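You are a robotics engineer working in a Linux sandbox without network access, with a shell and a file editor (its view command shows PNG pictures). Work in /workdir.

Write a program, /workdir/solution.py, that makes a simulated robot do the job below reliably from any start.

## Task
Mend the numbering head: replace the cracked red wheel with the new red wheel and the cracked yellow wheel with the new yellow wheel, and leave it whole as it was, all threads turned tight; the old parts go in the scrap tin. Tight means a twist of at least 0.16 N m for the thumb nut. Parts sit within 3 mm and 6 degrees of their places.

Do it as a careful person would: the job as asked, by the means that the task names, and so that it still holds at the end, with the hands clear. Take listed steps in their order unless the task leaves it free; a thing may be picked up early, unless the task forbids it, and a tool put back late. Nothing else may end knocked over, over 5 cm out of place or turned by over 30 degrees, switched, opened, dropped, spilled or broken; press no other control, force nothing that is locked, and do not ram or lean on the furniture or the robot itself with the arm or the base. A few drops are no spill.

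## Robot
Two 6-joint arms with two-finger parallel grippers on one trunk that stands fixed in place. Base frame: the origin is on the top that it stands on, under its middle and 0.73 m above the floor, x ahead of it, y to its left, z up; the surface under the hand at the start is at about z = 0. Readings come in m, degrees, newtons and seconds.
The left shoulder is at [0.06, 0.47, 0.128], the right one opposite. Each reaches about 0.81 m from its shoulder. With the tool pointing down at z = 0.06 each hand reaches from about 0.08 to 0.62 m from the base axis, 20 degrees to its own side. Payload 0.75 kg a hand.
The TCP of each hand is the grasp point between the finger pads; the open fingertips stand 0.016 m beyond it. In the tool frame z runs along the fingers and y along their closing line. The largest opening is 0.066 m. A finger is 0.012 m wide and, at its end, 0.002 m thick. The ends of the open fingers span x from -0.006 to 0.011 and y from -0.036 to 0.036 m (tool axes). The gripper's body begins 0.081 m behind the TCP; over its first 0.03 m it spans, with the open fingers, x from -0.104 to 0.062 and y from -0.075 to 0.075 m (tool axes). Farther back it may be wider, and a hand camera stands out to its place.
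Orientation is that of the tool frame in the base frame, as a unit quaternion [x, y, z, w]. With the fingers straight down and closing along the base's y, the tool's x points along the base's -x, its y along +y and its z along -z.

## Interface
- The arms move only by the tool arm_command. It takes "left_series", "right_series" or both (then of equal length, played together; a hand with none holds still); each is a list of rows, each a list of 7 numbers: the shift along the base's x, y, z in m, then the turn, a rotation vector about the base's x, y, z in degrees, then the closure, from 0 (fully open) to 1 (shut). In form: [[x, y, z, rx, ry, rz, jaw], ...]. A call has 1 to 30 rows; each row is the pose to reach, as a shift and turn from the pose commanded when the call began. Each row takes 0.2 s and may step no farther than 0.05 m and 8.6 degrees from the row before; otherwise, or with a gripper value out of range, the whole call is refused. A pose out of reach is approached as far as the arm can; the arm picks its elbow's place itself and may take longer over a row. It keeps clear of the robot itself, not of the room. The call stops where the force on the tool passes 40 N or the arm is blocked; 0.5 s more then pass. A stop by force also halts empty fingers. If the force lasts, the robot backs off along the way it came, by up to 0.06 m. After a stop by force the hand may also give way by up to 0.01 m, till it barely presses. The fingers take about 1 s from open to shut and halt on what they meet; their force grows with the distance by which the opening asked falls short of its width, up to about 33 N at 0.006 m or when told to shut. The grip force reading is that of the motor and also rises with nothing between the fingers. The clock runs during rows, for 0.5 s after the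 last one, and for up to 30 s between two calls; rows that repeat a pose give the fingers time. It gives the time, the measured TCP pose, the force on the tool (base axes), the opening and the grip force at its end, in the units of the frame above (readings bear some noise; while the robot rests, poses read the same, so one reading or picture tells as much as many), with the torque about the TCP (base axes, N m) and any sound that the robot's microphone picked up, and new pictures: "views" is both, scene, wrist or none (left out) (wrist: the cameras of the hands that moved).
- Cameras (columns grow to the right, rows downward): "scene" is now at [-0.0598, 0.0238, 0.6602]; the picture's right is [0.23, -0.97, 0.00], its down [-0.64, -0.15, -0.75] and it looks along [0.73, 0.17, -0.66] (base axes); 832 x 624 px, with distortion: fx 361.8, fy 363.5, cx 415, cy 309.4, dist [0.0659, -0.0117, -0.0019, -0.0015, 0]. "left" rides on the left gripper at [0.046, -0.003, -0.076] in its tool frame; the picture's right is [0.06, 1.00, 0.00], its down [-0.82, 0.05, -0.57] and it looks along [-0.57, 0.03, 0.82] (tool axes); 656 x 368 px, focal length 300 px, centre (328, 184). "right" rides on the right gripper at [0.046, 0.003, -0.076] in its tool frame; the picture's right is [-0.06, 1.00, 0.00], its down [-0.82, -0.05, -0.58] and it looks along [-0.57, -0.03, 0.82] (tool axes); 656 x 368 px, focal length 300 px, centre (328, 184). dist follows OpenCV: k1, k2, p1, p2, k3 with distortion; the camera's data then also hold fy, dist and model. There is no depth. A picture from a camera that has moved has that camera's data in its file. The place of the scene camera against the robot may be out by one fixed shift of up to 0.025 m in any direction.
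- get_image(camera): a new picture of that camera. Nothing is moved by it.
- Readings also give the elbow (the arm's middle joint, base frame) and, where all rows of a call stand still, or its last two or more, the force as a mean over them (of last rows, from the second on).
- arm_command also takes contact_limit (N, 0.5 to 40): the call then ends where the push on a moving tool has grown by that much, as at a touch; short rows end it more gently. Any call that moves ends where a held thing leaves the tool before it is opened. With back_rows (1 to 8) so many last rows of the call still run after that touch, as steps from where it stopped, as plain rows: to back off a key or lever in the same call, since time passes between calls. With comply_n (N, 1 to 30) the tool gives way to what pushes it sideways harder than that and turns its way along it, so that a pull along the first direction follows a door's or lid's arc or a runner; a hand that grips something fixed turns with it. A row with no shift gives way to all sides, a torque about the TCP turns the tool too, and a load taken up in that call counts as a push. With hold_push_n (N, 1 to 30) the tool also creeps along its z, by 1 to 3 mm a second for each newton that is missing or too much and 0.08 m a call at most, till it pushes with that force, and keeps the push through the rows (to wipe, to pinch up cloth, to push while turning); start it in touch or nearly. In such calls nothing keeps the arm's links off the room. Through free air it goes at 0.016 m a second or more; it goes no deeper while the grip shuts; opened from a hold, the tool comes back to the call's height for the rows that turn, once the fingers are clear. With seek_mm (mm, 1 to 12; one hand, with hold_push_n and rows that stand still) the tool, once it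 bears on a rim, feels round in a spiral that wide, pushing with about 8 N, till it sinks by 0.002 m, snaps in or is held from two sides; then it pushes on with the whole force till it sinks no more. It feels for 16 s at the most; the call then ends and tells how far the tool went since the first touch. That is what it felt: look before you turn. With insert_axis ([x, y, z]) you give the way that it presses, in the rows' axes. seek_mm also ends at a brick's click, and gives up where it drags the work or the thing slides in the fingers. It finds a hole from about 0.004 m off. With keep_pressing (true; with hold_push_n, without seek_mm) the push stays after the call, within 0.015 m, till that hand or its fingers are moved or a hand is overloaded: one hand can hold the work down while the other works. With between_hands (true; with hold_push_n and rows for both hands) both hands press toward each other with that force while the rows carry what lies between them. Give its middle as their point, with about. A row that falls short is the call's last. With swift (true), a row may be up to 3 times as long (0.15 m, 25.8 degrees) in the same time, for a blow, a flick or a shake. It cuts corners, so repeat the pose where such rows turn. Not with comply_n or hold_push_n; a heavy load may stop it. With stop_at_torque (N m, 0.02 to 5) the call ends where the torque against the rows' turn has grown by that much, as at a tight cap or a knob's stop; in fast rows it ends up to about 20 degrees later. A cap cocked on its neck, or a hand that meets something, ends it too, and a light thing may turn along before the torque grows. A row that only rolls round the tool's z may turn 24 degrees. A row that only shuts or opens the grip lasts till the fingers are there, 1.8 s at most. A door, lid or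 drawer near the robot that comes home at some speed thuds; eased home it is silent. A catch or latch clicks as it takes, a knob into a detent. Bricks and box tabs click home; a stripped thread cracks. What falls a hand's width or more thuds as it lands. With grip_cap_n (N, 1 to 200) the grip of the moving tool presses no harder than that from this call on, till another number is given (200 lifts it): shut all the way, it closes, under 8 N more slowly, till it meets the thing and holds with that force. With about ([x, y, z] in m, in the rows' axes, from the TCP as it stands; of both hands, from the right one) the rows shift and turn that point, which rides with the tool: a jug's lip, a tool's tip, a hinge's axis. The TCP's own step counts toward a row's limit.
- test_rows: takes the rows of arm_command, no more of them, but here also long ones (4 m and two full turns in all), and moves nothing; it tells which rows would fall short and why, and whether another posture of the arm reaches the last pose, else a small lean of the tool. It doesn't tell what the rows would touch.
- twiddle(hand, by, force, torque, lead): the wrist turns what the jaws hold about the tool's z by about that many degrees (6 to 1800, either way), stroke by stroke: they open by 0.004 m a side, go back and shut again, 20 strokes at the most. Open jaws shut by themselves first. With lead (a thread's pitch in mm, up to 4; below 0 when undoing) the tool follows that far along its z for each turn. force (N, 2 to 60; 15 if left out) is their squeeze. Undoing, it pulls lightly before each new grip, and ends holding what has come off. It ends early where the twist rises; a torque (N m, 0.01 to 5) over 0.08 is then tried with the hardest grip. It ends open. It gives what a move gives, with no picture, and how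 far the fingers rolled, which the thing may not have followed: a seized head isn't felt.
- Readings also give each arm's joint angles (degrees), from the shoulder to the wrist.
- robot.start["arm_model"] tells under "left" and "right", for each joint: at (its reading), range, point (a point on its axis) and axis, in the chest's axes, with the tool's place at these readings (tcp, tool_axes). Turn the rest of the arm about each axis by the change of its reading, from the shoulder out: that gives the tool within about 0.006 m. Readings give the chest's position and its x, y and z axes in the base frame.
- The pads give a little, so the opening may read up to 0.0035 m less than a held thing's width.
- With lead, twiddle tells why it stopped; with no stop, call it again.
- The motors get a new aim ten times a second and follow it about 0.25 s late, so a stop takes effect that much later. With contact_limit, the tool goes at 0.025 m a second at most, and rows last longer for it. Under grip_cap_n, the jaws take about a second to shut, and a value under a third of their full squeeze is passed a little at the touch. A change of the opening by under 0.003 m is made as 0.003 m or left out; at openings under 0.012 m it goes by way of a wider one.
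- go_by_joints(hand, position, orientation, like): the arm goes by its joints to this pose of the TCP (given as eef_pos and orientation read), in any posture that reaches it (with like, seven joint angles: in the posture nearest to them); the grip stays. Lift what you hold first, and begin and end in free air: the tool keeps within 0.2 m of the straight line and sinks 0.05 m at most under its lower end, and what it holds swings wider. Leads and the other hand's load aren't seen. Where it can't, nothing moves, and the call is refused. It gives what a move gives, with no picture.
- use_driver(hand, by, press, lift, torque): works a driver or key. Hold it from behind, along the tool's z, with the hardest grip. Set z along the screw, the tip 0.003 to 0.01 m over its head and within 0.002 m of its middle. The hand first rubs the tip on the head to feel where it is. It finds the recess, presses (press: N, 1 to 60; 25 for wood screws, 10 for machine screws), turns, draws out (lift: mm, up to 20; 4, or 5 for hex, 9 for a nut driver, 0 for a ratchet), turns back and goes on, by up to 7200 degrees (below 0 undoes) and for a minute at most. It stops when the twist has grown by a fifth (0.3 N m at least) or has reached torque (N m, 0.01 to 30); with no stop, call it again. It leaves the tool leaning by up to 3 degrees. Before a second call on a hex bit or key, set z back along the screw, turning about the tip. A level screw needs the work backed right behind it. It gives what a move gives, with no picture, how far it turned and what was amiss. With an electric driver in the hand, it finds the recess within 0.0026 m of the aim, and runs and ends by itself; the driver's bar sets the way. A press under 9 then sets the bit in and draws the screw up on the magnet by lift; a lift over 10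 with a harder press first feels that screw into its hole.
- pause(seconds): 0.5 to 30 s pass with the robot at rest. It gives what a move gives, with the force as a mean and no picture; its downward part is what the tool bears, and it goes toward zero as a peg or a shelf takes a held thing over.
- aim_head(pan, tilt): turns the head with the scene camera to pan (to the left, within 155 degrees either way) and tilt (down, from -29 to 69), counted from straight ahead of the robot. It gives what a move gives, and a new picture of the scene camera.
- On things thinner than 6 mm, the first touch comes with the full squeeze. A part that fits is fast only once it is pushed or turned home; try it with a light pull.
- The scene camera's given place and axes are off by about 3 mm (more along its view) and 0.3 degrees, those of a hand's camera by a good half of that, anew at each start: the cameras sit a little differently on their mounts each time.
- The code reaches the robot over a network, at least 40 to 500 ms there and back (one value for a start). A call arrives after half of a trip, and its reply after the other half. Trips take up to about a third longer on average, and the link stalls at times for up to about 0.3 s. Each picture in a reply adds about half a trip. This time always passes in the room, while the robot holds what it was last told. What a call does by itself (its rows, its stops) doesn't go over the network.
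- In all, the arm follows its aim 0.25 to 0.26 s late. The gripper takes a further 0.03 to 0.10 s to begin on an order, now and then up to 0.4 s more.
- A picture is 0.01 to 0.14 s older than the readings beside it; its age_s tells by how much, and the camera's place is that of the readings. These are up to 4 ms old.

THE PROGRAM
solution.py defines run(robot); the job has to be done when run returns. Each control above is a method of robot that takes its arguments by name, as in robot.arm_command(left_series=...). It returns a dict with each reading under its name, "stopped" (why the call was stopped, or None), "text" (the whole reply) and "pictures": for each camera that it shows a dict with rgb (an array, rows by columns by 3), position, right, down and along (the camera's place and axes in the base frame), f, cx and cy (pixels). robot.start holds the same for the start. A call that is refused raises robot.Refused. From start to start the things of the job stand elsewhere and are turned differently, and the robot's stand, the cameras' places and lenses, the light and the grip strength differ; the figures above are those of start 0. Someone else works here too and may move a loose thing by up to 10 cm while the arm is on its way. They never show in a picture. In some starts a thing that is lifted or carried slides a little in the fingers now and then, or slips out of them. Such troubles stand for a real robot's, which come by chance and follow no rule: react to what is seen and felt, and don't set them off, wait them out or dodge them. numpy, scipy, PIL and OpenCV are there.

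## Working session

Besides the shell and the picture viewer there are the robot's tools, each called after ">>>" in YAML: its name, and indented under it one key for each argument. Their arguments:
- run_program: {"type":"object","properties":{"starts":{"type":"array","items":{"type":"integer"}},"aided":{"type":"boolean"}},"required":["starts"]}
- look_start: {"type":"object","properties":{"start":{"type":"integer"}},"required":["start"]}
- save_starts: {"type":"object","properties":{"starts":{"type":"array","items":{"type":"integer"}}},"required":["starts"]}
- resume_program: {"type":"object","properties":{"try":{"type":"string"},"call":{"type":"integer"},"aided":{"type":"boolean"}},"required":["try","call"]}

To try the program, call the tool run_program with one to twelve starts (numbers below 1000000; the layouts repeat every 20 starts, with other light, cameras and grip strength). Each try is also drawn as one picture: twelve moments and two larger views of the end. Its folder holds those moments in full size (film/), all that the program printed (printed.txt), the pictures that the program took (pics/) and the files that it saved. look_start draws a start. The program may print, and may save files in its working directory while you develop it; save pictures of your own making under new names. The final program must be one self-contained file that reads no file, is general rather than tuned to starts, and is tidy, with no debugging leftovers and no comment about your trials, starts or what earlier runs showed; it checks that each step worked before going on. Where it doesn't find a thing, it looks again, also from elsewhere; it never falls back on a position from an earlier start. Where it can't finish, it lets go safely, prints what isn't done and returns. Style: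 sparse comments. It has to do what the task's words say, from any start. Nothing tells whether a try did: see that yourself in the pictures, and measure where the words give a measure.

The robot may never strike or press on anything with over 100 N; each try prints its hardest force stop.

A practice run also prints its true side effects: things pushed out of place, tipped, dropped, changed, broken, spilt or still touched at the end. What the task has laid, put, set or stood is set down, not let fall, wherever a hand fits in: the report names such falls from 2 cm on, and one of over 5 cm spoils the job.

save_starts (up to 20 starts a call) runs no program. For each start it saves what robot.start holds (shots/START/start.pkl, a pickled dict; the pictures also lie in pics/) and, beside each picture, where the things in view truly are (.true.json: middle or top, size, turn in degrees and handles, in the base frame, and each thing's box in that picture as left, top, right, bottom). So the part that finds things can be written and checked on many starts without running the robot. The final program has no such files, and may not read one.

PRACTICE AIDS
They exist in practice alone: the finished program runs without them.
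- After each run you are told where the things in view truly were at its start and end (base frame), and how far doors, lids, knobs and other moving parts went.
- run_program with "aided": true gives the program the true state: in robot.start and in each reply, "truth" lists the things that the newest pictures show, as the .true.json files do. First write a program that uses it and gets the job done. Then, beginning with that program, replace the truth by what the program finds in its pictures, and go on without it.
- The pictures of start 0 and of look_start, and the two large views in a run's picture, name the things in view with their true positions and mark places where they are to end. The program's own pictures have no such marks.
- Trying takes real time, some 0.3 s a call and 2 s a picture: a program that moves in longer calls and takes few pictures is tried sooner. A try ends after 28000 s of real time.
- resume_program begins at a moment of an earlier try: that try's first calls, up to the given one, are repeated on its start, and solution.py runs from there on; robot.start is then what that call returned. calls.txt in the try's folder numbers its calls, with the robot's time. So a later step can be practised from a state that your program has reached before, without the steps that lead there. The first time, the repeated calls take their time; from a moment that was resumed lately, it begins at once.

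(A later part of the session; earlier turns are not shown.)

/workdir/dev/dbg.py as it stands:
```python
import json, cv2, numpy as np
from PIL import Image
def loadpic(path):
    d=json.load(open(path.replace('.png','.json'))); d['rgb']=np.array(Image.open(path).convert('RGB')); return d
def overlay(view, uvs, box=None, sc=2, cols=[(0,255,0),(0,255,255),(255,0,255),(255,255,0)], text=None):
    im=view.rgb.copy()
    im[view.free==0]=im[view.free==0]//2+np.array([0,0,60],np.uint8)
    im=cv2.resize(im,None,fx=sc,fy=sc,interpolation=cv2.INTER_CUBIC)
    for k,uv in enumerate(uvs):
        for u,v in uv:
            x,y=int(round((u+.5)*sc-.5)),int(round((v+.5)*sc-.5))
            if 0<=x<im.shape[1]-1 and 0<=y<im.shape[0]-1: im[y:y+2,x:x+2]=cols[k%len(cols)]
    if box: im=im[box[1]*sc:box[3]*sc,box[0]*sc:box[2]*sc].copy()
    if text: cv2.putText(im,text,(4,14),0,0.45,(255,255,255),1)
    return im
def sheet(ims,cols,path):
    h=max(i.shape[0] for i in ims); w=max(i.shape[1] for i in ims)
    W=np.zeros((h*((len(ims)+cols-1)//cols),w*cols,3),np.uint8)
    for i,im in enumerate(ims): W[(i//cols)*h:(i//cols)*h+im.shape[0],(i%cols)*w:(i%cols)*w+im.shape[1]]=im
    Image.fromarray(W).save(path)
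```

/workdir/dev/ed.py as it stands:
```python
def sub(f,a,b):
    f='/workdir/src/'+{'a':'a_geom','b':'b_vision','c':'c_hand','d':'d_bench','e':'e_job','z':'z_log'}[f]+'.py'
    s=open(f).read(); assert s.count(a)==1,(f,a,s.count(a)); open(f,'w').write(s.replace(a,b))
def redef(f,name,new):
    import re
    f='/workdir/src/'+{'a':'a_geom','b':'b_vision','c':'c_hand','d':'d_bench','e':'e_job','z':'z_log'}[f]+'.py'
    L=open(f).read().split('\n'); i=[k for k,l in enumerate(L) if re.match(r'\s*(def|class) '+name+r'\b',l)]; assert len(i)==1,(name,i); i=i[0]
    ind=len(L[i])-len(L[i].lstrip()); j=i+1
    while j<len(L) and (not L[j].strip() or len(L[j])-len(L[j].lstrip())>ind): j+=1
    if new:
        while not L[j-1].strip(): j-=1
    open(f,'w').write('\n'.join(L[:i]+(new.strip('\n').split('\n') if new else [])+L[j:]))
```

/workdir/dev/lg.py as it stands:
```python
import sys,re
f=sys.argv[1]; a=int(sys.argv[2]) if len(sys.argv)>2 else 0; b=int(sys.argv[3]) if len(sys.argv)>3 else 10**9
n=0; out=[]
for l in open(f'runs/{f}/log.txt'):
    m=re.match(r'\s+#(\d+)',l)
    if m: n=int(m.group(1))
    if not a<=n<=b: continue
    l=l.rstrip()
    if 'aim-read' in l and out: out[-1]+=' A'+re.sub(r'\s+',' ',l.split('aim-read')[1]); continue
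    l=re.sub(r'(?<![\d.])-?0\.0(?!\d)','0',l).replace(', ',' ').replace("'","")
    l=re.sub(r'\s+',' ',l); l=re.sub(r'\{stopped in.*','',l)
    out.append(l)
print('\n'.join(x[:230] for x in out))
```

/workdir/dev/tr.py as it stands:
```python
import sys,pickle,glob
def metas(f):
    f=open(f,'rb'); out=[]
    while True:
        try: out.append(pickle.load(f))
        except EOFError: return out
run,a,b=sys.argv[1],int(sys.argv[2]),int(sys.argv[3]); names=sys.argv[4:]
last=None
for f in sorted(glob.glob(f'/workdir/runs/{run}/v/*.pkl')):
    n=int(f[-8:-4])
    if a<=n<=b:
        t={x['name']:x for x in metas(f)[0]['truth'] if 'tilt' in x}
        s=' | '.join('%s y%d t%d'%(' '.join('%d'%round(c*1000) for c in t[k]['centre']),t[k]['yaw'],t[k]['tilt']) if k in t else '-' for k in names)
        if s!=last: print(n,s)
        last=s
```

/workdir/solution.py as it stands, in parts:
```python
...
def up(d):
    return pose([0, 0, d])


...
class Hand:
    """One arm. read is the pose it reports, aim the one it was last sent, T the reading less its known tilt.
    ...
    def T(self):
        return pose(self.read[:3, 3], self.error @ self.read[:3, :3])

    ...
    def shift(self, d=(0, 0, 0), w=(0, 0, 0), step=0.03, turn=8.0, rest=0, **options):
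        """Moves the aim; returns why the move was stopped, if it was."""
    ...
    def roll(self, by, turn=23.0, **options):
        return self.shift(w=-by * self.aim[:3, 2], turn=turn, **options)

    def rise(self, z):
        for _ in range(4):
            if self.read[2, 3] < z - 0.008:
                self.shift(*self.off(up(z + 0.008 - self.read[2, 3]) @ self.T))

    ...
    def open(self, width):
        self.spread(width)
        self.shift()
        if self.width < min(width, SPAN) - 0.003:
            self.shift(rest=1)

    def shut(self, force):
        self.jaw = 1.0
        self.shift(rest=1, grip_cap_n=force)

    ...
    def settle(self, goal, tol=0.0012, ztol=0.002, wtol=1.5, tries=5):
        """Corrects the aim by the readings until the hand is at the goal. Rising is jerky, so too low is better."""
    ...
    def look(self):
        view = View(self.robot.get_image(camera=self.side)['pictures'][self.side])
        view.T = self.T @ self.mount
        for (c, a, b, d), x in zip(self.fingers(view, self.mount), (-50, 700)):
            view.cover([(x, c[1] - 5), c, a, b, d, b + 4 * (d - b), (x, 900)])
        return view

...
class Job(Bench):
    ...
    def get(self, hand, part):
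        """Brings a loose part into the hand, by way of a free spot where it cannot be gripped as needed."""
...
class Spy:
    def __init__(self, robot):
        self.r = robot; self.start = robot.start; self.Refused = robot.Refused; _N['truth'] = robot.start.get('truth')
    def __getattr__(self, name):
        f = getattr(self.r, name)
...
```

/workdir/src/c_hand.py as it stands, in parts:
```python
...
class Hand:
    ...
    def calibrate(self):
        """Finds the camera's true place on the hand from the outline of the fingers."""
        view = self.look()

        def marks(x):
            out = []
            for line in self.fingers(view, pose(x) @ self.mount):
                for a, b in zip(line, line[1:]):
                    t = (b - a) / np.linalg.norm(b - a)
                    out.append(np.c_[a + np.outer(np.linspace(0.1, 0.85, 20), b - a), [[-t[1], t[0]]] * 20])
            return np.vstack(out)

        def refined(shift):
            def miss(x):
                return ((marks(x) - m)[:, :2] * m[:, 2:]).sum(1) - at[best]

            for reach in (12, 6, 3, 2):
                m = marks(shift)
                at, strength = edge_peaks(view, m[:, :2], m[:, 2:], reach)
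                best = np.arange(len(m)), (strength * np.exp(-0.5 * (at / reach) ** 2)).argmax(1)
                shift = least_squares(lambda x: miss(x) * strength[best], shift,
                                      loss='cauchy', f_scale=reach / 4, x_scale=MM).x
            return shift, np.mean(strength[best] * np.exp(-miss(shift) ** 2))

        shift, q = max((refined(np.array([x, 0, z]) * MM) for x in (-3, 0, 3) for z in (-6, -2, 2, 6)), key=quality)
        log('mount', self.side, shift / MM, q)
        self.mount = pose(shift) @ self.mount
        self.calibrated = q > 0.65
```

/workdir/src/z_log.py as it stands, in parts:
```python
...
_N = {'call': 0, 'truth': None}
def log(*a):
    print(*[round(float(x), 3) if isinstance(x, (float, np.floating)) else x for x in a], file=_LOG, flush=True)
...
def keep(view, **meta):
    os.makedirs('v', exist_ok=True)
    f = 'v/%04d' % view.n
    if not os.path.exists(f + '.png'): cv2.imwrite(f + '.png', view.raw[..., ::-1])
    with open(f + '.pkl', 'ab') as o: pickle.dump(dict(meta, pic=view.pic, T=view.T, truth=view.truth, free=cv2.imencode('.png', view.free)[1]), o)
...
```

```bash
cd /workdir && python - <<'E'
exec(open('dev/ed.py').read())
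sub('c',"self.calibrated = q > 0.65","self.calibrated = q > 0.72")
E
sed -n '283,287p' runs/016_start17/calls.txt | cut -c1-100; cat src/[a-e]_*.py src/z_log.py > solution.py; cat >> solution.py <<'E'
def _run(robot):
    h=Hand(robot,'left'); h.jaw=1.0
    def st(tag):
        keep(h.look(),name=tag)
        t={x['name']:x for x in _N['truth'] if 'tilt' in x}
        log('RES',tag,'z %.1f w %.1f'%(h.read[2,3]*1000,h.width*1000),[(round(t[k]['centre'][2]*1000),t[k]['tilt']) for k in('white wheel','cracked red wheel') if k in t])
    home=h.T.copy()
    st('shut')
    for dz in (0,0.002,-0.002,-0.004,-0.006,-0.008):
        for _ in range(4): h.shift([0,0,0.008])
        st('up')
        for _ in range(12):
            h.shift([0,0,-0.005])
            if h.force[2]>4: break
        h.open(0.058); h.rise(home[2,3]+0.04); h.settle(up(0.018)@home); h.settle(up(dz+0.001)@home,ztol=0.001); h.shut(28); st('shut')
    for _ in range(4): h.shift([0,0,0.008])
    st('up')
E
```

```text
283 310.0 s get_image
284 310.9 s arm_command
285 312.5 s arm_command
286 313.2 s arm_command
287 314.0 s arm_command
```

>>> resume_program:
  try: "016_start17"
  call: 285
  aided: true

```text
start 17: the program ran to its end; ended at 312 s after 0 calls; force stops 0; side effects: head cracked red is still touched; picture: runs/017_start17/film.png
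truly, at the start (base frame, m): white wheel middle [0.322, 0.069, 0.041], turned -88.0 degrees; red wheel middle [0.389, 0.271, 0.012], turned 78.0 degrees; blue wheel middle [0.322, 0.069, 0.067], turned -88.0 degrees; yellow wheel middle [0.363, 0.341, 0.012], turned -10.0 degrees; end plate middle [0.322, 0.062, 0.092], turned -88.0 degrees; thumb nut middle [0.322, 0.069, 0.105], turned -88.0 degrees; cracked red wheel middle [0.322, 0.069, 0.054], turned -88.0 degrees; cracked yellow wheel middle [0.322, 0.069, 0.081], turned -88.0 degrees; scrap tin top [0.382, -0.139, 0.009], turned -88.0 degrees; postage printer print key middle [0.574, -0.408, 0.123], slid to -0.0 (shut 0.0, open 0.003); sleeve heat sealer bar middle [0.574, 0.303, 0.089], turned to -0.0 degrees (shut 0.0, open 24.0); numbering press knob middle [0.315, -0.626, 0.068], turned to -0.0 degrees (shut 0.0, open 18.0); sleeve heat sealer middle [0.563, 0.302, 0.031], turned -88.0 degrees; postage printer middle [0.586, -0.407, 0.056], turned -88.0 degrees; service block middle [0.322, 0.069, 0.057], turned -88.0 degrees; numbering press middle [0.319, -0.626, 0.036], turned -88.0 degrees
truly, at the end (base frame, m): white wheel middle [0.322, 0.069, 0.041], turned -87.0 degrees; red wheel middle [0.389, 0.27, 0.012], turned 78.0 degrees; blue wheel middle [0.405, 0.174, 0.012], turned -69.0 degrees; yellow wheel middle [0.363, 0.34, 0.012], turned -10.0 degrees; end plate middle [0.232, 0.238, 0.01], turned -87.0 degrees; thumb nut middle [0.313, 0.206, 0.012], turned -80.0 degrees; cracked red wheel middle [0.322, 0.069, 0.054], turned -87.0 degrees; cracked yellow wheel middle [0.386, -0.167, 0.016], turned -176.0 degrees; scrap tin top [0.382, -0.139, 0.009], turned -88.0 degrees; service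 block middle [0.322, 0.069, 0.057], turned -88.0 degrees; grey baize board middle [0.322, 0.069, -0.001], turned -88.0 degrees; scrap tin middle [0.382, -0.139, 0.016], turned -88.0 degrees; numbering press knob middle [0.315, -0.626, 0.068], turned to -0.0 degrees (shut 0.0, open 18.0); leaflet middle [0.592, -0.081, 0.127], turned -87.0 degrees; numbering press middle [0.319, -0.626, 0.036], turned -88.0 degrees; postage printer print key middle [0.574, -0.408, 0.123], slid to -0.0 (shut 0.0, open 0.003)
truly, parts that move: postage printer print key slides from 0 (shut) to 3 (open) mm: -0 at the start, -0 to -0 on the way, -0 at the end; sleeve heat sealer bar turns from 0 (shut) to 24 (open) degrees: -0 at the start, -0 to -0 on the way, -0 at the end; numbering press knob turns from 0 (shut) to 18 (open) degrees: -0 at the start, -0 to -0 on the way, -0 at the end; library seal press lever turns from 0 (shut) to 26 (open) degrees: -0 at the start, -0 to -0 on the way, -0 at the end; library seal press seal die slides from 0 (shut) to 16 (open) mm: -0 at the start, -0 to -0 on the way, -0 at the end; coin counting bank zero key slides from 0 (shut) to 3 (open) mm: -0 at the start, -0 to -0 on the way, -0 at the end; hole punch lever turns from 0 (shut) to 20 (open) degrees: -0 at the start, -0 to -0 on the way, -0 at the end
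                                 ~~~~~~~~~~~~~~~~~~~~~~~^^^^^^
KeyError: 'left'
```

```bash
cd /workdir && grep -h RES runs/017*/log.txt; python dev/lg.py 016_start14 386 400 | grep -v 'skew' | cut -c1-150;  python dev/tr.py 016_start14 330 480 'service block' 'red wheel' 'blue wheel' 'yellow wheel'
```

```text
 #386 456 L (1r [-0.3 0.6 -2.5 0.1 0 0.8]) > p [311.6 94.5 136.7] z [-2.0 1.0] y-69.2 F [0.3 -0.5 0.6] T-0.05 w39.5/26 A [ 0.3 1.81 42.31] [-0.79 -2.8
 #387 456 L (1r [0.1 -0.3 -4.0 0 0 0]) > p [312.1 93.6 134.6] z [-1.9 0.9] y-69.1 F [0.3 0.3 0.9] T-0.03 w39.5/26 A [-0.09 2.44 40.41] [-0.7 -2.75 -1.
 rel [0.5 0.3 105.4 -0.1 0 0.2] level 109.358 seat 72.0
 #388 457 L (1r [-0.2 0.3 -4.0 0.1 0 -0.1]) > p [311.9 93.9 129.7] z [-1.9 0.9] y-69.1 F [0.6 -0.3 0.8] T0.00 w39.5/25 A [-0.08 2.4 41.31] [-0.64 -2.7
 rel [0.2 0.1 100.5 -0.1 0 0.2] level 104.274 seat 72.0
 #389 458 L (1r [0 0 -4.0 0.1 0 -0.1]) > p [312.0 94.3 126.3] z [-1.9 0.9] y-69.1 F [0.2 -0.2 1.6] T0.02 w39.5/26 A [-0.18 2. 40.71] [-0.58 -2.73 -1.2
 rel [-0.2 0.2 97.1 -0.1 0 0.2] level 100.746 seat 72.0
 #390 459 L (1r [0 0 -4.0 0.1 0 -0.1]) > p [312.0 94.3 122.1] z [-1.8 0.8] y-69.1 F [0.7 -0.5 1.3] T0.02 w39.5/26 A [-0.18 2. 40.91] [-0.46 -2.62 -1.3
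 rel [-0.2 0.3 92.9 -0.2 -0.1 0.2] level 96.389 seat 72.0
 #391 460 L (1r [0 0 -4.0 0.1 0.1 -0.1]) > p [312.2 94.3 118.6] z [-1.8 0.8] y-69.1 F [0.1 -0.7 0.9] T0.03 w39.5/26 A [-0.38 2. 40.41] [-0.37 -2.57 -1
 rel [-0.2 0.5 89.4 -0.2 -0.1 0.2] level 92.758 seat 72.0
 #392 461 L (1r [0 0 -4.0 0.1 0.1 -0.1]) > p [312.1 94.2 114.6] z [-1.8 0.8] y-69.0 F [0.5 -1.2 1.4] T0.02 w39.5/26 A [-0.28 2.1 40.41] [-0.28 -2.51 -
 rel [-0.1 0.4 85.4 -0.2 -0.1 0.3] level 88.608 seat 72.0
 #393 462 L (3r [0 0 -14.0 0.1 0.1 -0.1]) > p [312.3 94.1 99.6] z [-2.0 1.3] y-69.4 F [-0.1 -1.1 1.3] T0.03 w39.5/26 A [-0.48 2.2 41.41] [-0.65 -2.69 
 rel [-0.1 0.5 70.4 0.3 0.1 -0.1] level 73.038 seat 72.0
 #394 463 L (1r [0 0 -3.0 -0.1 -0.1 0.1]) > p [312.2 94.3 97.3] z [-1.9 1.1] y-69.4 F [0.4 -0.1 2.0] T0.02 w39.5/26 A [-0.38 2. 40.71] [-0.55 -2.64 -1
 rel [-0.3 0.4 68.1 0 0 -0.1] level 70.654 seat 72.0
 #395 463 L (1r [0 0 -2.0 0 0 0.1]) > p [312.3 94.3 97.3] z [-1.9 1.1] y-69.4 F [-0.2 -0.4 4.4] T-0.02 w39.5/26 A [-0.48 2. 38.71] [-0.56 -2.64 -1.19]
 rel [-0.3 0.5 68.1 0 0 -0.1] level 70.654 seat 72.0
 #396 464 L (1r [0 0 -2.0 0 0 0.1]) > p [312.3 94.3 97.3] z [-1.9 1.1] y-69.4 F [-1.0 1.5 10.2] T0.03 w39.5/26 A [-0.48 2. 36.71] [-0.58 -2.65 -1.12]
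 rel [-0.3 0.5 68.1 0 0 -0.1] level 70.654 seat 72.0
 #397 466 L (1r [0 0 0 0 0 0]) > p [312.7 94.7 97.2] z [-1.8 1.2] y-69.5 F [-0.5 0.7 0] T0.00 w58.5/0 A [-0.88 1.6 36.81] [-0.77 -2.52 -1.03]
 #398 467 L (2r [0 0 43.0 0 0 0]) > p [310.5 97.2 120.5] z [-2.9 2.8] y-69.4 F [0.1 0.1 -1.2] T-0.02 w58.5/0 A [ 1.32 -0.9 56.51] [-2.39 -3.62 -1.07]
 #399 468 L (1r [0 0 19.7 0 0 0]) > p [310.8 97.0 140.5] z [-2.8 2.8] y-69.4 F [0.2 -0.3 -0.9] T-0.07 w58.5/0 A [ 1.02 -0.7 56.21] [-2.32 -3.53 -1.07]
 see 400 head q0.70 [311.0 92.8 7.1 0.8 0.1 -88.4]
 see 400 yellow wheel q0.69 [312.7 93.2 76.5 -0.1 0.1 -80.3]
 on shaft yellow wheel 71.979 8.146 0.303
TRUTH [(yellow wheel [0.31 0.087 0.082] -85.0 0) (service block [0.31 0.087 0.058] -86.0 0)]
TROUBLE the yellow wheel does not sit right
330 310 87 58 y-86 t0 | 310 87 55 y-86 t0 | 277 355 13 y-54 t0 | 361 373 13 y104 t0
341 310 87 58 y-86 t0 | 310 87 55 y-86 t0 | 225 114 161 y-86 t1 | 361 373 13 y104 t0
345 310 87 58 y-86 t0 | 310 87 55 y-86 t0 | 311 87 131 y-86 t1 | 361 373 13 y104 t0
362 310 87 58 y-86 t0 | 310 87 55 y-86 t0 | 310 87 69 y-87 t0 | 361 373 13 y104 t0
365 - | 310 87 55 y-86 t0 | 310 87 69 y-87 t0 | 361 373 13 y104 t0
368 310 87 58 y-86 t0 | 310 87 55 y-86 t0 | 310 87 69 y-87 t0 | 361 373 13 y104 t0
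372 - | 310 87 55 y-86 t0 | 310 87 69 y-87 t0 | 361 373 13 y104 t0
381 310 87 58 y-86 t0 | 310 87 55 y-86 t0 | 310 87 69 y-87 t0 | 227 57 155 y-87 t1
384 310 87 58 y-86 t0 | 310 87 55 y-86 t0 | 310 87 69 y-87 t0 | 310 86 141 y-86 t1
400 310 87 58 y-86 t0 | 310 87 55 y-86 t0 | 310 87 69 y-87 t0 | 310 87 82 y-85 t0
421 310 87 58 y-86 t0 | 310 87 55 y-86 t0 | 310 87 69 y-84 t0 | 310 87 82 y-81 t0
439 310 87 58 y-86 t0 | 310 87 55 y-87 t0 | 310 86 69 y-91 t0 | 310 86 82 y-91 t0
474 301 86 58 y-94 t0 | 301 85 55 y-92 t0 | 376 311 151 y-74 t9 | 375 311 166 y-74 t2
```

```bash
cd /workdir && python - <<'E'
exec(open('dev/ed.py').read())
old="""_N['truth'] = robot.start.get('truth')
"""
new=old+"""        if len(self.start.get('pictures') or {}) < 3:
            self.start = dict(self.start, pictures={c: robot.get_image(camera=c)['pictures'][c] for c in ('left', 'right')})
"""
sub('z',old,new)
s=open('solution.py').read(); assert s.count(old)==1; open('solution.py','w').write(s.replace(old,new))
E
```

```text
(no output)
```

>>> resume_program:
  try: "016_start17"
  call: 285
  aided: true

```text
start 17: the program ran to its end; ended at 425 s after 149 calls; force stops 0; side effects: head cracked red is still touched; picture: runs/018_start17/film.png
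truly, at the start (base frame, m): white wheel middle [0.322, 0.069, 0.041], turned -88.0 degrees; red wheel middle [0.389, 0.271, 0.012], turned 78.0 degrees; blue wheel middle [0.322, 0.069, 0.067], turned -88.0 degrees; yellow wheel middle [0.363, 0.341, 0.012], turned -10.0 degrees; end plate middle [0.322, 0.062, 0.092], turned -88.0 degrees; thumb nut middle [0.322, 0.069, 0.105], turned -88.0 degrees; cracked red wheel middle [0.322, 0.069, 0.054], turned -88.0 degrees; cracked yellow wheel middle [0.322, 0.069, 0.081], turned -88.0 degrees; scrap tin top [0.382, -0.139, 0.009], turned -88.0 degrees; postage printer print key middle [0.574, -0.408, 0.123], slid to -0.0 (shut 0.0, open 0.003); sleeve heat sealer bar middle [0.574, 0.303, 0.089], turned to -0.0 degrees (shut 0.0, open 24.0); numbering press knob middle [0.315, -0.626, 0.068], turned to -0.0 degrees (shut 0.0, open 18.0); sleeve heat sealer middle [0.563, 0.302, 0.031], turned -88.0 degrees; postage printer middle [0.586, -0.407, 0.056], turned -88.0 degrees; service block middle [0.322, 0.069, 0.057], turned -88.0 degrees; numbering press middle [0.319, -0.626, 0.036], turned -88.0 degrees
truly, at the end (base frame, m): white wheel middle [0.32, 0.07, 0.041], turned -77.0 degrees; red wheel middle [0.389, 0.27, 0.012], turned 78.0 degrees; blue wheel middle [0.405, 0.174, 0.012], turned -69.0 degrees; yellow wheel middle [0.363, 0.34, 0.012], turned -10.0 degrees; end plate middle [0.232, 0.238, 0.01], turned -87.0 degrees; thumb nut middle [0.313, 0.206, 0.012], turned -80.0 degrees; cracked red wheel middle [0.32, 0.071, 0.072], turned -75.0 degrees; cracked yellow wheel middle [0.386, -0.167, 0.016], turned -176.0 degrees; scrap tin top [0.382, -0.139, 0.009], turned -88.0 degrees; service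 block middle [0.32, 0.07, 0.057], turned -87.0 degrees; grey baize board middle [0.322, 0.069, -0.001], turned -88.0 degrees; scrap tin middle [0.382, -0.139, 0.016], turned -88.0 degrees; numbering press knob middle [0.315, -0.626, 0.068], turned to -0.0 degrees (shut 0.0, open 18.0); leaflet middle [0.592, -0.081, 0.127], turned -87.0 degrees; numbering press middle [0.319, -0.626, 0.036], turned -88.0 degrees; postage printer print key middle [0.574, -0.408, 0.123], slid to -0.0 (shut 0.0, open 0.003)
truly, parts that move: postage printer print key slides from 0 (shut) to 3 (open) mm: -0 at the start, -0 to -0 on the way, -0 at the end; sleeve heat sealer bar turns from 0 (shut) to 24 (open) degrees: -0 at the start, -0 to -0 on the way, -0 at the end; numbering press knob turns from 0 (shut) to 18 (open) degrees: -0 at the start, -0 to -0 on the way, -0 at the end
```

```bash
cd /workdir && grep -h RES runs/018*/log.txt; python dev/vs.py 3 3 250,20,410,170 016_start14 400 421 439
```

```text
RES shut z 72.3 w 39.3 [(41, 0), (54, 0)]
RES up z 88.0 w 39.3 [(57, 1), (70, 1)]
RES shut z 72.0 w 39.3 [(41, 0), (54, 0)]
RES up z 97.0 w 39.3 [(65, 1), (79, 1)]
RES shut z 76.3 w 17.5 [(41, 0), (54, 0)]
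RES up z 84.5 w 7.5 [(47, 1), (60, 1)]
RES shut z 69.9 w 40.5 [(41, 0), (54, 0)]
RES up z 87.2 w 40.3 [(58, 1), (71, 1)]
RES shut z 68.3 w 40.5 [(41, 0), (55, 0)]
RES up z 92.3 w 40.5 [(41, 0), (79, 1)]
RES shut z 66.0 w 40.6 [(41, 0), (54, 0)]
RES up z 82.9 w 40.6 [(41, 0), (71, 1)]
RES shut z 63.1 w 41.0 [(41, 0), (54, 0)]
RES up z 80.6 w 41.0 [(41, 0), (72, 1)]
```

View /workdir/pics/m.png

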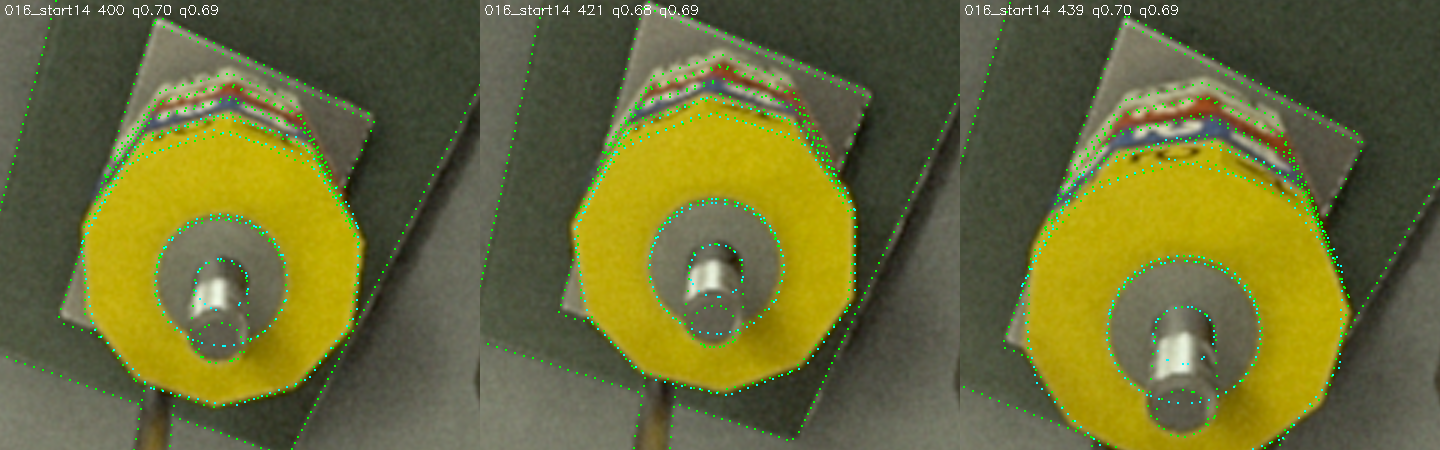

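```bash
cd /workdir && cat src/[a-e]_*.py src/z_log.py > solution.py; cat >> solution.py <<'E'
def _run(robot):
    h=Hand(robot,'left'); h.jaw=1.0
    def st(tag):
        keep(h.look(),name=tag)
        t={x['name']:x for x in _N['truth'] if 'tilt' in x}
        log('RES',tag,'z %.1f w %.1f'%(h.read[2,3]*1000,h.width*1000),h.force,[(t[k]['centre'],t[k]['foot_top_z'],t[k]['yaw'],t[k]['tilt']) for k in('white wheel','cracked red wheel','service block') if k in t])
    def back():
        for _ in range(12):
            h.shift([0,0,-0.005])
            if h.force[2]>4: break
    def lift():
        for _ in range(3): h.shift([0,0,0.008])
    st('shut'); lift(); st('up'); h.shift(rest=25); st('waited')
    h.roll(10); h.roll(-20); h.roll(10); st('twisted in air')
    back(); st('back'); h.shift([0,0,0.03]); st('fast up')
    back(); h.roll(8); st('twisted'); h.roll(-8); lift(); st('up after twist')
    for w in ([4,0,0],[-8,0,0],[4,4,0],[0,-8,0],[0,4,0]): h.shift(w=w)
    st('wobbled')
    robot.arm_command(left_series=[[0,0,z,0,0,0,1] for z in (0.03,0,0.03,0)]); st('shaken')
E
```

```text
(no output)
```

>>> resume_program:
  try: "016_start17"
  call: 285
  aided: true

```text
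start 17: the program ran to its end; ended at 343 s after 43 calls; force stops 0; side effects: head cracked red is still touched; picture: runs/019_start17/film.png
truly, at the start (base frame, m): white wheel middle [0.322, 0.069, 0.041], turned -88.0 degrees; red wheel middle [0.389, 0.271, 0.012], turned 78.0 degrees; blue wheel middle [0.322, 0.069, 0.067], turned -88.0 degrees; yellow wheel middle [0.363, 0.341, 0.012], turned -10.0 degrees; end plate middle [0.322, 0.062, 0.092], turned -88.0 degrees; thumb nut middle [0.322, 0.069, 0.105], turned -88.0 degrees; cracked red wheel middle [0.322, 0.069, 0.054], turned -88.0 degrees; cracked yellow wheel middle [0.322, 0.069, 0.081], turned -88.0 degrees; scrap tin top [0.382, -0.139, 0.009], turned -88.0 degrees; postage printer print key middle [0.574, -0.408, 0.123], slid to -0.0 (shut 0.0, open 0.003); sleeve heat sealer bar middle [0.574, 0.303, 0.089], turned to -0.0 degrees (shut 0.0, open 24.0); numbering press knob middle [0.315, -0.626, 0.068], turned to -0.0 degrees (shut 0.0, open 18.0); sleeve heat sealer middle [0.563, 0.302, 0.031], turned -88.0 degrees; postage printer middle [0.586, -0.407, 0.056], turned -88.0 degrees; service block middle [0.322, 0.069, 0.057], turned -88.0 degrees; numbering press middle [0.319, -0.626, 0.036], turned -88.0 degrees
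truly, at the end (base frame, m): white wheel middle [0.322, 0.069, 0.041], turned -87.0 degrees; red wheel middle [0.389, 0.27, 0.012], turned 78.0 degrees; blue wheel middle [0.405, 0.174, 0.012], turned -69.0 degrees; yellow wheel middle [0.363, 0.341, 0.012], turned -10.0 degrees; end plate middle [0.232, 0.239, 0.01], turned -87.0 degrees; thumb nut middle [0.312, 0.206, 0.012], turned -80.0 degrees; cracked red wheel middle [0.322, 0.068, 0.071], turned -88.0 degrees; cracked yellow wheel middle [0.386, -0.167, 0.016], turned -176.0 degrees; scrap tin top [0.382, -0.139, 0.009], turned -88.0 degrees; service block middle [0.322, 0.069, 0.057], turned -88.0 degrees; grey baize board middle [0.322, 0.069, -0.001], turned -88.0 degrees; scrap tin middle [0.382, -0.139, 0.016], turned -88.0 degrees; numbering press knob middle [0.315, -0.626, 0.068], turned to -0.0 degrees (shut 0.0, open 18.0); leaflet middle [0.592, -0.081, 0.127], turned -87.0 degrees; numbering press middle [0.319, -0.626, 0.036], turned -88.0 degrees; postage printer print key middle [0.574, -0.408, 0.123], slid to -0.0 (shut 0.0, open 0.003)
truly, parts that move: postage printer print key slides from 0 (shut) to 3 (open) mm: -0 at the start, -0 to -0 on the way, -0 at the end; sleeve heat sealer bar turns from 0 (shut) to 24 (open) degrees: -0 at the start, -0 to -0 on the way, -0 at the end; numbering press knob turns from 0 (shut) to 18 (open) degrees: -0 at the start, -0 to -0 on the way, -0 at the end
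```

```bash
cd /workdir && grep -h RES runs/019*/log.txt | sed 's/0\.0//g; s/0\.//g; s/,//g; s/\.0//g'
```

```text
RES shut z 72.3 w 39.3 [8     96] [([322 69 41] [34 47] -87 0) ([322 69 54] [47 61] -87 0) ([322 69 57] [05 108] -88 0)]
RES up z 84.1 w 39.3 [ 3.4 -2.8 -4.6] [([322 69 53] [45 6] -88 1) ([322 69 66] [59 73] -88 1) ([322 69 57] [05 108] -88 0)]
RES waited z 84.6 w 39.3 [ 2.73 -2.99 -2.71] [([322 69 53] [46 6] -88 1) ([322 69 66] [59 74] -88 1) ([322 69 57] [05 108] -88 0)]
RES twisted in air z 84.9 w 39.3 [ 2.4 -2.8 -3] [([322 69 53] [46 6] -88 1) ([322 69 67] [6 74] -88 1) ([322 69 57] [05 108] -88 0)]
RES back z 72.3 w 39.3 [3 3 5.3] [([322 69 41] [34 47] -88 0) ([322 69 54] [47 61] -88 0) ([322 69 57] [05 108] -88 0)]
RES fast up z 86.3 w 39.3 [ 3.4 -4.3 -3.8] [([322 69 55] [48 62] -88 1) ([322 69 68] [61 76] -88 1) ([322 69 57] [05 108] -88 0)]
RES twisted z 72.1 w 39.3 [-9  2.5  6.8] [([322 69 41] [34 47] -8 0) ([322 69 54] [47 61] -8 0) ([322 69 57] [05 108] -88 0)]
RES up after twist z 81 w 39.3 [ 3.4 -3.7 -4. ] [([322 69 49] [42 56] -87 1) ([322 69 62] [55 69] -87 1) ([322 69 57] [05 108] -88 0)]
RES wobbled z 85.5 w 39.3 [ 1.6 -8 -2. ] [([322 69 41] [34 47] -87 0) ([322 69 67] [6 74] -88 1) ([322 69 57] [05 108] -88 0)]
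RES shaken z 85.5 w 39.3 [ 1.6 -8 -2. ] [([322 69 41] [34 47] -87 0) ([322 68 71] [64 78] -88 1) ([322 69 57] [05 108] -88 0)]
```

```bash
cd /workdir && wc -l src/*.py && cat src/a_geom.py src/b_vision.py
```

```text
  147 src/a_geom.py
  155 src/b_vision.py
  192 src/c_hand.py
  231 src/d_bench.py
  647 src/e_job.py
   64 src/z_log.py
 1436 total
"""Mends the numbering head: strips it, scraps the cracked wheels and builds it up with the new ones."""
import math
from functools import cached_property

import cv2
import numpy as np
from scipy.optimize import least_squares
from scipy.spatial import ConvexHull
from scipy.spatial.transform import Rotation

MM = 0.001
DOWN = np.diag([-1.0, 1.0, -1.0])


class Trouble(Exception):
    """A step did not work out; the job puts things straight and tries it again."""


# Poses are 4 x 4 matrices, angles are in degrees.

def rot(v):
    return Rotation.from_rotvec(v, degrees=True).as_matrix()


def rotvec(R):
    return Rotation.from_matrix(R[:3, :3]).as_rotvec(degrees=True)


def pose(p=(0, 0, 0), R=None):
    T = np.eye(4)
    T[:3, 3] = p
    if R is not None:
        T[:3, :3] = R[:3, :3]
    return T


def inv(T):
    return pose(-T[:3, :3].T @ T[:3, 3], T[:3, :3].T)


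def apply(T, X):
    return np.asarray(X, float) @ T[:3, :3].T + T[:3, 3]


def yawed(a, p=(0, 0, 0)):
    return pose(p, rot([0, 0, a]))


def down(yaw, p=(0, 0, 0)):
    return yawed(yaw, p) @ pose(R=DOWN)


def up(d):
    return pose([0, 0, d])


def wrap(a, period=360):
    return (a + period / 2) % period - period / 2


def heading(T):
    return math.degrees(math.atan2(T[1, 0] - T[0, 1], T[0, 0] + T[1, 1]))


def lean(T):
    return math.degrees(math.acos(min(1.0, abs(T[2, 2]))))


def levelled(T, pivot=(0, 0, 0)):
    return yawed(heading(T), apply(T, pivot)) @ pose(-np.asarray(pivot))


def apart(A, B):
    return float(np.linalg.norm(A[:2, 3] - B[:2, 3]))


def circle(r, z, n=24, x=0.0, phase=0.0):
    a = np.radians(phase + np.arange(n) * 360 / n)
    return np.c_[x + r * np.cos(a), r * np.sin(a), np.full(n, z)]


class Solid:
    """A convex body, given by its corners in mm."""

    def __init__(self, points):
        self.points = P = np.asarray(points, float) * MM
        hull = ConvexHull(P)
        self.planes = np.unique(hull.equations.round(9), axis=0)
        rows = []
        for i, tri in enumerate(hull.simplices):
            for k, j in enumerate(hull.neighbors[i]):
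                n1, n2 = hull.equations[i, :3], hull.equations[j, :3]
                if j > i and n1 @ n2 < 0.9999:
                    a, b = np.delete(tri, k)
                    rows.append([P[a], P[b], n1, n2])
        self.a, self.b, self.n1, self.n2 = np.array(rows).transpose(1, 0, 2)
        self.sharp = (self.n1 * self.n2).sum(1) < math.cos(math.radians(50))

    def edges(self, eye):
        f1 = (self.n1 * (eye - self.a)).sum(1) > 0
        f2 = (self.n2 * (eye - self.a)).sum(1) > 0
        seen = (f1 != f2) | (f1 & self.sharp)
        return self.a[seen], self.b[seen]

    def hides(self, X, eye):
        n, d = self.planes[:, :3], self.planes[:, 3] + 0.05 * MM
        u, v = X @ n.T + d, (eye - X) @ n.T
        t = -u / np.where(np.abs(v) < 1e-12, 1e-12, v)
        return np.where(v < 0, t, 0).max(1).clip(0) < np.where(v >= 0, t, 1).min(1)


def lathe(profile, n=24, x=0.0, phase=0.0):
    return Solid(np.vstack([circle(r, z, n, x, phase) for r, z in profile]))


def disc(r, z, x=0.0):
    return Solid(np.vstack([circle(r, z, 20, x), [[x, 0, z - 0.05]]]))


def box(x0, x1, y, z0, z1, r=0.0):
    bevel = r * np.array([(1, 0, 0), (0, 1, 0), (0, 0, 1), (.71, .71, 0), (.71, 0, .71), (0, .71, .71)])
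    corner = np.array([x1 - x0, 2 * y, z1 - z0]) / 2 - r + bevel
    points = np.vstack([corner * [i, j, k] for i in (-1, 1) for j in (-1, 1) for k in (-1, 1)])
    return Solid(np.unique(points, axis=0) + [(x0 + x1) / 2, 0, (z0 + z1) / 2])


# The head's design in mm, z along the shaft and x toward the guide pin. Its scale is measured.

PITCH = 14.0
SHAFT_TOP = 107.1
FRAME = [box(-58.9, 58.9, 42.3, 0, 20, 2), box(-23.6, 40.1, 23, 20, 30),
         lathe([(3.06, 30), (3.06, 97.9), (1.75, 100.2)], 12, x=31.1),
         lathe([(4, 30), (4, 105), (3, SHAFT_TOP)], 12)]


def wheel(z=0.0):
    return [lathe([(22, z), (22, z + 11.55)], 10, phase=18),
            lathe([(10.14, z + 11.55), (10.14, z + 13.6)]), disc(4.1, z + 13.7)]


def plate(z=0.0):
    return [box(-23.6, 40.1, 23, z, z + 10), disc(4.5, z + 10.1), disc(3.6, z + 10.1, 31.1)]


def nut(z=0.0):
    return [lathe([(13.44, z + 4.3), (13.44, z + 15), (13, z + 16)]),
            lathe([(8, z), (8, z + 4.3)]), disc(3.9, z + 16.1)]


class View:
    """A picture with its camera. Its tone holds log brightness, redness and yellowness."""

    def __init__(self, pic):
        self.rgb, self.f, self.c = pic['rgb'], pic['f'], np.array([pic['cx'], pic['cy']])
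        if pic.get('dist') is not None:
            lens, plain = (np.array([[self.f, 0, self.c[0]], [0, fy, self.c[1]], [0, 0, 1]])
                           for fy in (pic['fy'], self.f))
            self.rgb = cv2.undistort(self.rgb, lens, np.array(pic['dist']), None, plain)
        axes = np.c_[pic['right'], pic['down'], pic['along']]
        self.T = pose(pic['position'], Rotation.from_matrix(axes).as_matrix())
        r, g, b = cv2.split(np.log(cv2.GaussianBlur(self.rgb.astype(np.float32), (0, 0), 0.7) + 20))
        self.tone = cv2.merge([(r + g + b) / 3, 1.5 * (r - g), (r + g) / 2 - b])
        self.free = np.ones(self.rgb.shape[:2], np.uint8)

    def project(self, Xc):
        return self.f * Xc[..., :2] / np.maximum(Xc[..., 2:], 1e-3) + self.c

    def pixels(self, X):
        return self.project(apply(inv(self.T), X))

    def is_free(self, uv):
        h, w = self.free.shape
        u, v = np.moveaxis(np.round(uv).astype(int), -1, 0)
        inside = (u > 2) & (u < w - 3) & (v > 2) & (v < h - 3)
        return inside & (self.free[v.clip(0, h - 1), u.clip(0, w - 1)] > 0)

    def cover(self, polygon):
        mask = cv2.fillPoly(np.zeros_like(self.free), [np.round(polygon).astype(np.int32)], 1)
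        self.free = self.free & (1 - cv2.dilate(mask, np.ones((9, 9), np.uint8)))

    def median_tone(self, X):
        uv = self.pixels(X)
        uv = uv[self.is_free(uv)]
        return np.median(sample(self.tone, uv), 0) if len(uv) else np.zeros(3)

    @cached_property
    def grain(self):
        """Each pixel's edge direction, as a vector at twice its angle, about 1 long on a clear edge."""
        gx, gy = (cv2.Sobel(self.tone, cv2.CV_32F, *order) / 8 for order in ((1, 0), (0, 1)))
        xx, yy, xy = (gx * gx).sum(2), (gy * gy).sum(2), (gx * gy).sum(2)
        return cv2.GaussianBlur(np.dstack([xx - yy, 2 * xy]) / (xx + yy + 0.03 ** 2)[..., None], (0, 0), 1.0)


def sample(img, uv):
    flat = uv.astype(np.float32).reshape(uv.shape[0], -1, 2)
    out = cv2.remap(img, flat[..., 0], flat[..., 1], cv2.INTER_LINEAR, borderMode=cv2.BORDER_REPLICATE)
    return out.reshape(uv.shape[:-1] + img.shape[2:])


def outline(view, solids, W, s, gap=3.0):
    """Points on the visible edges of the solids at pose W and scale s, with their pixels and normals."""
    T = inv(view.T) @ W
    eye = inv(T)[:3, 3] / s
    a, b = (np.vstack(ends) for ends in zip(*(solid.edges(eye) for solid in solids)))
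    length = np.linalg.norm(view.project(apply(T, a * s)) - view.project(apply(T, b * s)), axis=1).clip(0, 600)
    run = np.cumsum(length)
    marks = np.arange(gap / 2, run[-1], gap)
    e = np.searchsorted(run, marks)
    D = (b - a)[e]
    X = b[e] - D * ((run[e] - marks) / length[e])[:, None]
    seen = ~np.any([solid.hides(X, eye) for solid in solids], 0)
    X, D = X[seen] * s, D[seen]
    uv = view.project(apply(T, X))
    t = view.project(apply(T, X + 1e-3 * D)) - uv
    t /= np.linalg.norm(t, axis=1, keepdims=True) + 1e-12
    return X, uv, np.c_[-t[:, 1], t[:, 0]]


def edge_peaks(view, uv, n, reach):
    d = np.arange(-reach - 1, reach + 1.1, 0.5)
    line = uv[:, None] + d[:, None] * n[:, None]
    side = 1.5 * np.c_[n[:, 1], -n[:, 0]][:, None]
    p = sum(sample(view.tone, line + k * side) for k in (-1, 0, 1)) / 3
    g = np.linalg.norm(p[:, 2:] - p[:, :-2], axis=2)
    lo, mid, hi = g[:, :-2], g[:, 1:-1], g[:, 2:]
    peak = (mid >= lo) & (mid > hi)
    at = d[2:-2] + 0.25 * (lo - hi) / np.minimum(lo - 2 * mid + hi, -1e-6) * peak
    return at, peak * mid ** 2 / (mid ** 2 + 0.05 ** 2)


def fit(view, solids, W, s, sd=(0.01, 3.0), reaches=(6, 3), pivot=(0, 0, 0)):
    """Draws the solids onto the picture's edges. sd: how far the pivot may shift and the body turn.

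    Returns the pose and the share of the outline that lies on an edge."""
    T = T0 = inv(view.T) @ W @ pose(pivot)
    prior = np.diag(1 / np.r_[np.broadcast_to(sd[0], 3), np.radians(np.broadcast_to(sd[1], 3))] ** 2)
    for reach in reaches:
        X, uv, n = outline(view, solids, W, s)
        free = view.is_free(uv)
        if free.sum() < 20:
            return W, 0.0
        X, uv, n = X[free] - pivot, uv[free], n[free]
        at, strength = edge_peaks(view, uv, n, reach)
        for sigma in np.geomspace(reach / 2, max(reach / 5, 0.7), 6):
            Xc = apply(T, X)
            off = at - ((view.project(Xc) - uv) * n).sum(1)[:, None]
            w = strength * np.exp(-0.5 * (off / sigma) ** 2)
            w /= w.sum(1, keepdims=True) + 0.15
            g = np.c_[n, -(n * Xc[:, :2]).sum(1) / Xc[:, 2]] * (view.f / Xc[:, 2:]) @ T[:3, :3]
            J = np.c_[g, np.cross(X, g)]
            D = inv(T0) @ T
            k = 0.15 / sigma ** 2
            step = np.linalg.solve(k * (J.T * w.sum(1)) @ J + prior,
                                   k * J.T @ (w * off).sum(1) - prior @ np.r_[D[:3, 3], np.radians(rotvec(D))])
            T = T @ pose(step[:3], rot(np.degrees(step[3:])))
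        W = view.T @ T @ inv(pose(pivot))
    return W, float(w.sum(1).mean())


def quality(result):
    return result[1]


def search(view, solids, W, s, radius, turns=(0,), paint=None, favour=None, count=1):
    """Slides the solids about W in its plane; returns the best places as (score, pose).

    paint: a picture that is 1 where the colour is right, and the points that should show that colour.
    favour: gives a weight to each place."""
    step = 1.5 * abs((inv(view.T) @ W)[2, 3]) / view.f
    step = max(step, radius / 250)
    half = math.ceil(radius / step)
    K = np.array([[view.f, 0, view.c[0]], [0, view.f, view.c[1]], [0, 0, 1]]) @ inv(view.T)[:3]

    def sweep(img, point):
        H = K @ np.c_[[step, 0, 0, 0], [0, step, 0, 0], np.r_[point - [half * step, half * step, 0], 1]]
        return cv2.warpPerspective(img, H, (2 * half + 1,) * 2, flags=cv2.INTER_LINEAR | cv2.WARP_INVERSE_MAP)

    grain = np.dstack([view.grain * view.free[..., None], view.free]).astype(np.float32)
    maps = []
    for turn in turns:
        X, _, n = outline(view, solids, W @ yawed(turn), s)
        some = np.unique(np.linspace(0, len(X) - 1, 90).astype(int)) if len(X) else []
        total, seen = np.zeros((2, 2 * half + 1, 2 * half + 1), np.float32)
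        for point, (c, d) in zip(apply(W @ yawed(turn), X[some]), n[some]):
            g = sweep(grain, point)
            total += g[..., 0] * np.float32(c * c - d * d) + g[..., 1] * np.float32(2 * c * d)
            seen += g[..., 2]
        score = total / np.maximum(seen, 0.5 * len(some) + 1)
        if paint is not None:
            score *= np.mean([sweep(paint[0], point) for point in apply(W @ yawed(turn), paint[1])], 0)
        maps.append(score)
    score, turn = np.max(maps, 0), np.argmax(maps, 0)
    y, x = np.mgrid[-half:half + 1, -half:half + 1] * step
    shifts = np.dstack([x, y, 0 * x])
    if favour is not None:
        score *= favour(W[:3, 3] + shifts)
    found = []
    for _ in range(count):
        j, i = np.unravel_index(score.argmax(), score.shape)
        found.append((float(score[j, i]), pose(shifts[j, i]) @ W @ yawed(turns[turn[j, i]])))
        cv2.circle(score, (int(i), int(j)), math.ceil(0.02 / step), -1, -1)
    return found
```

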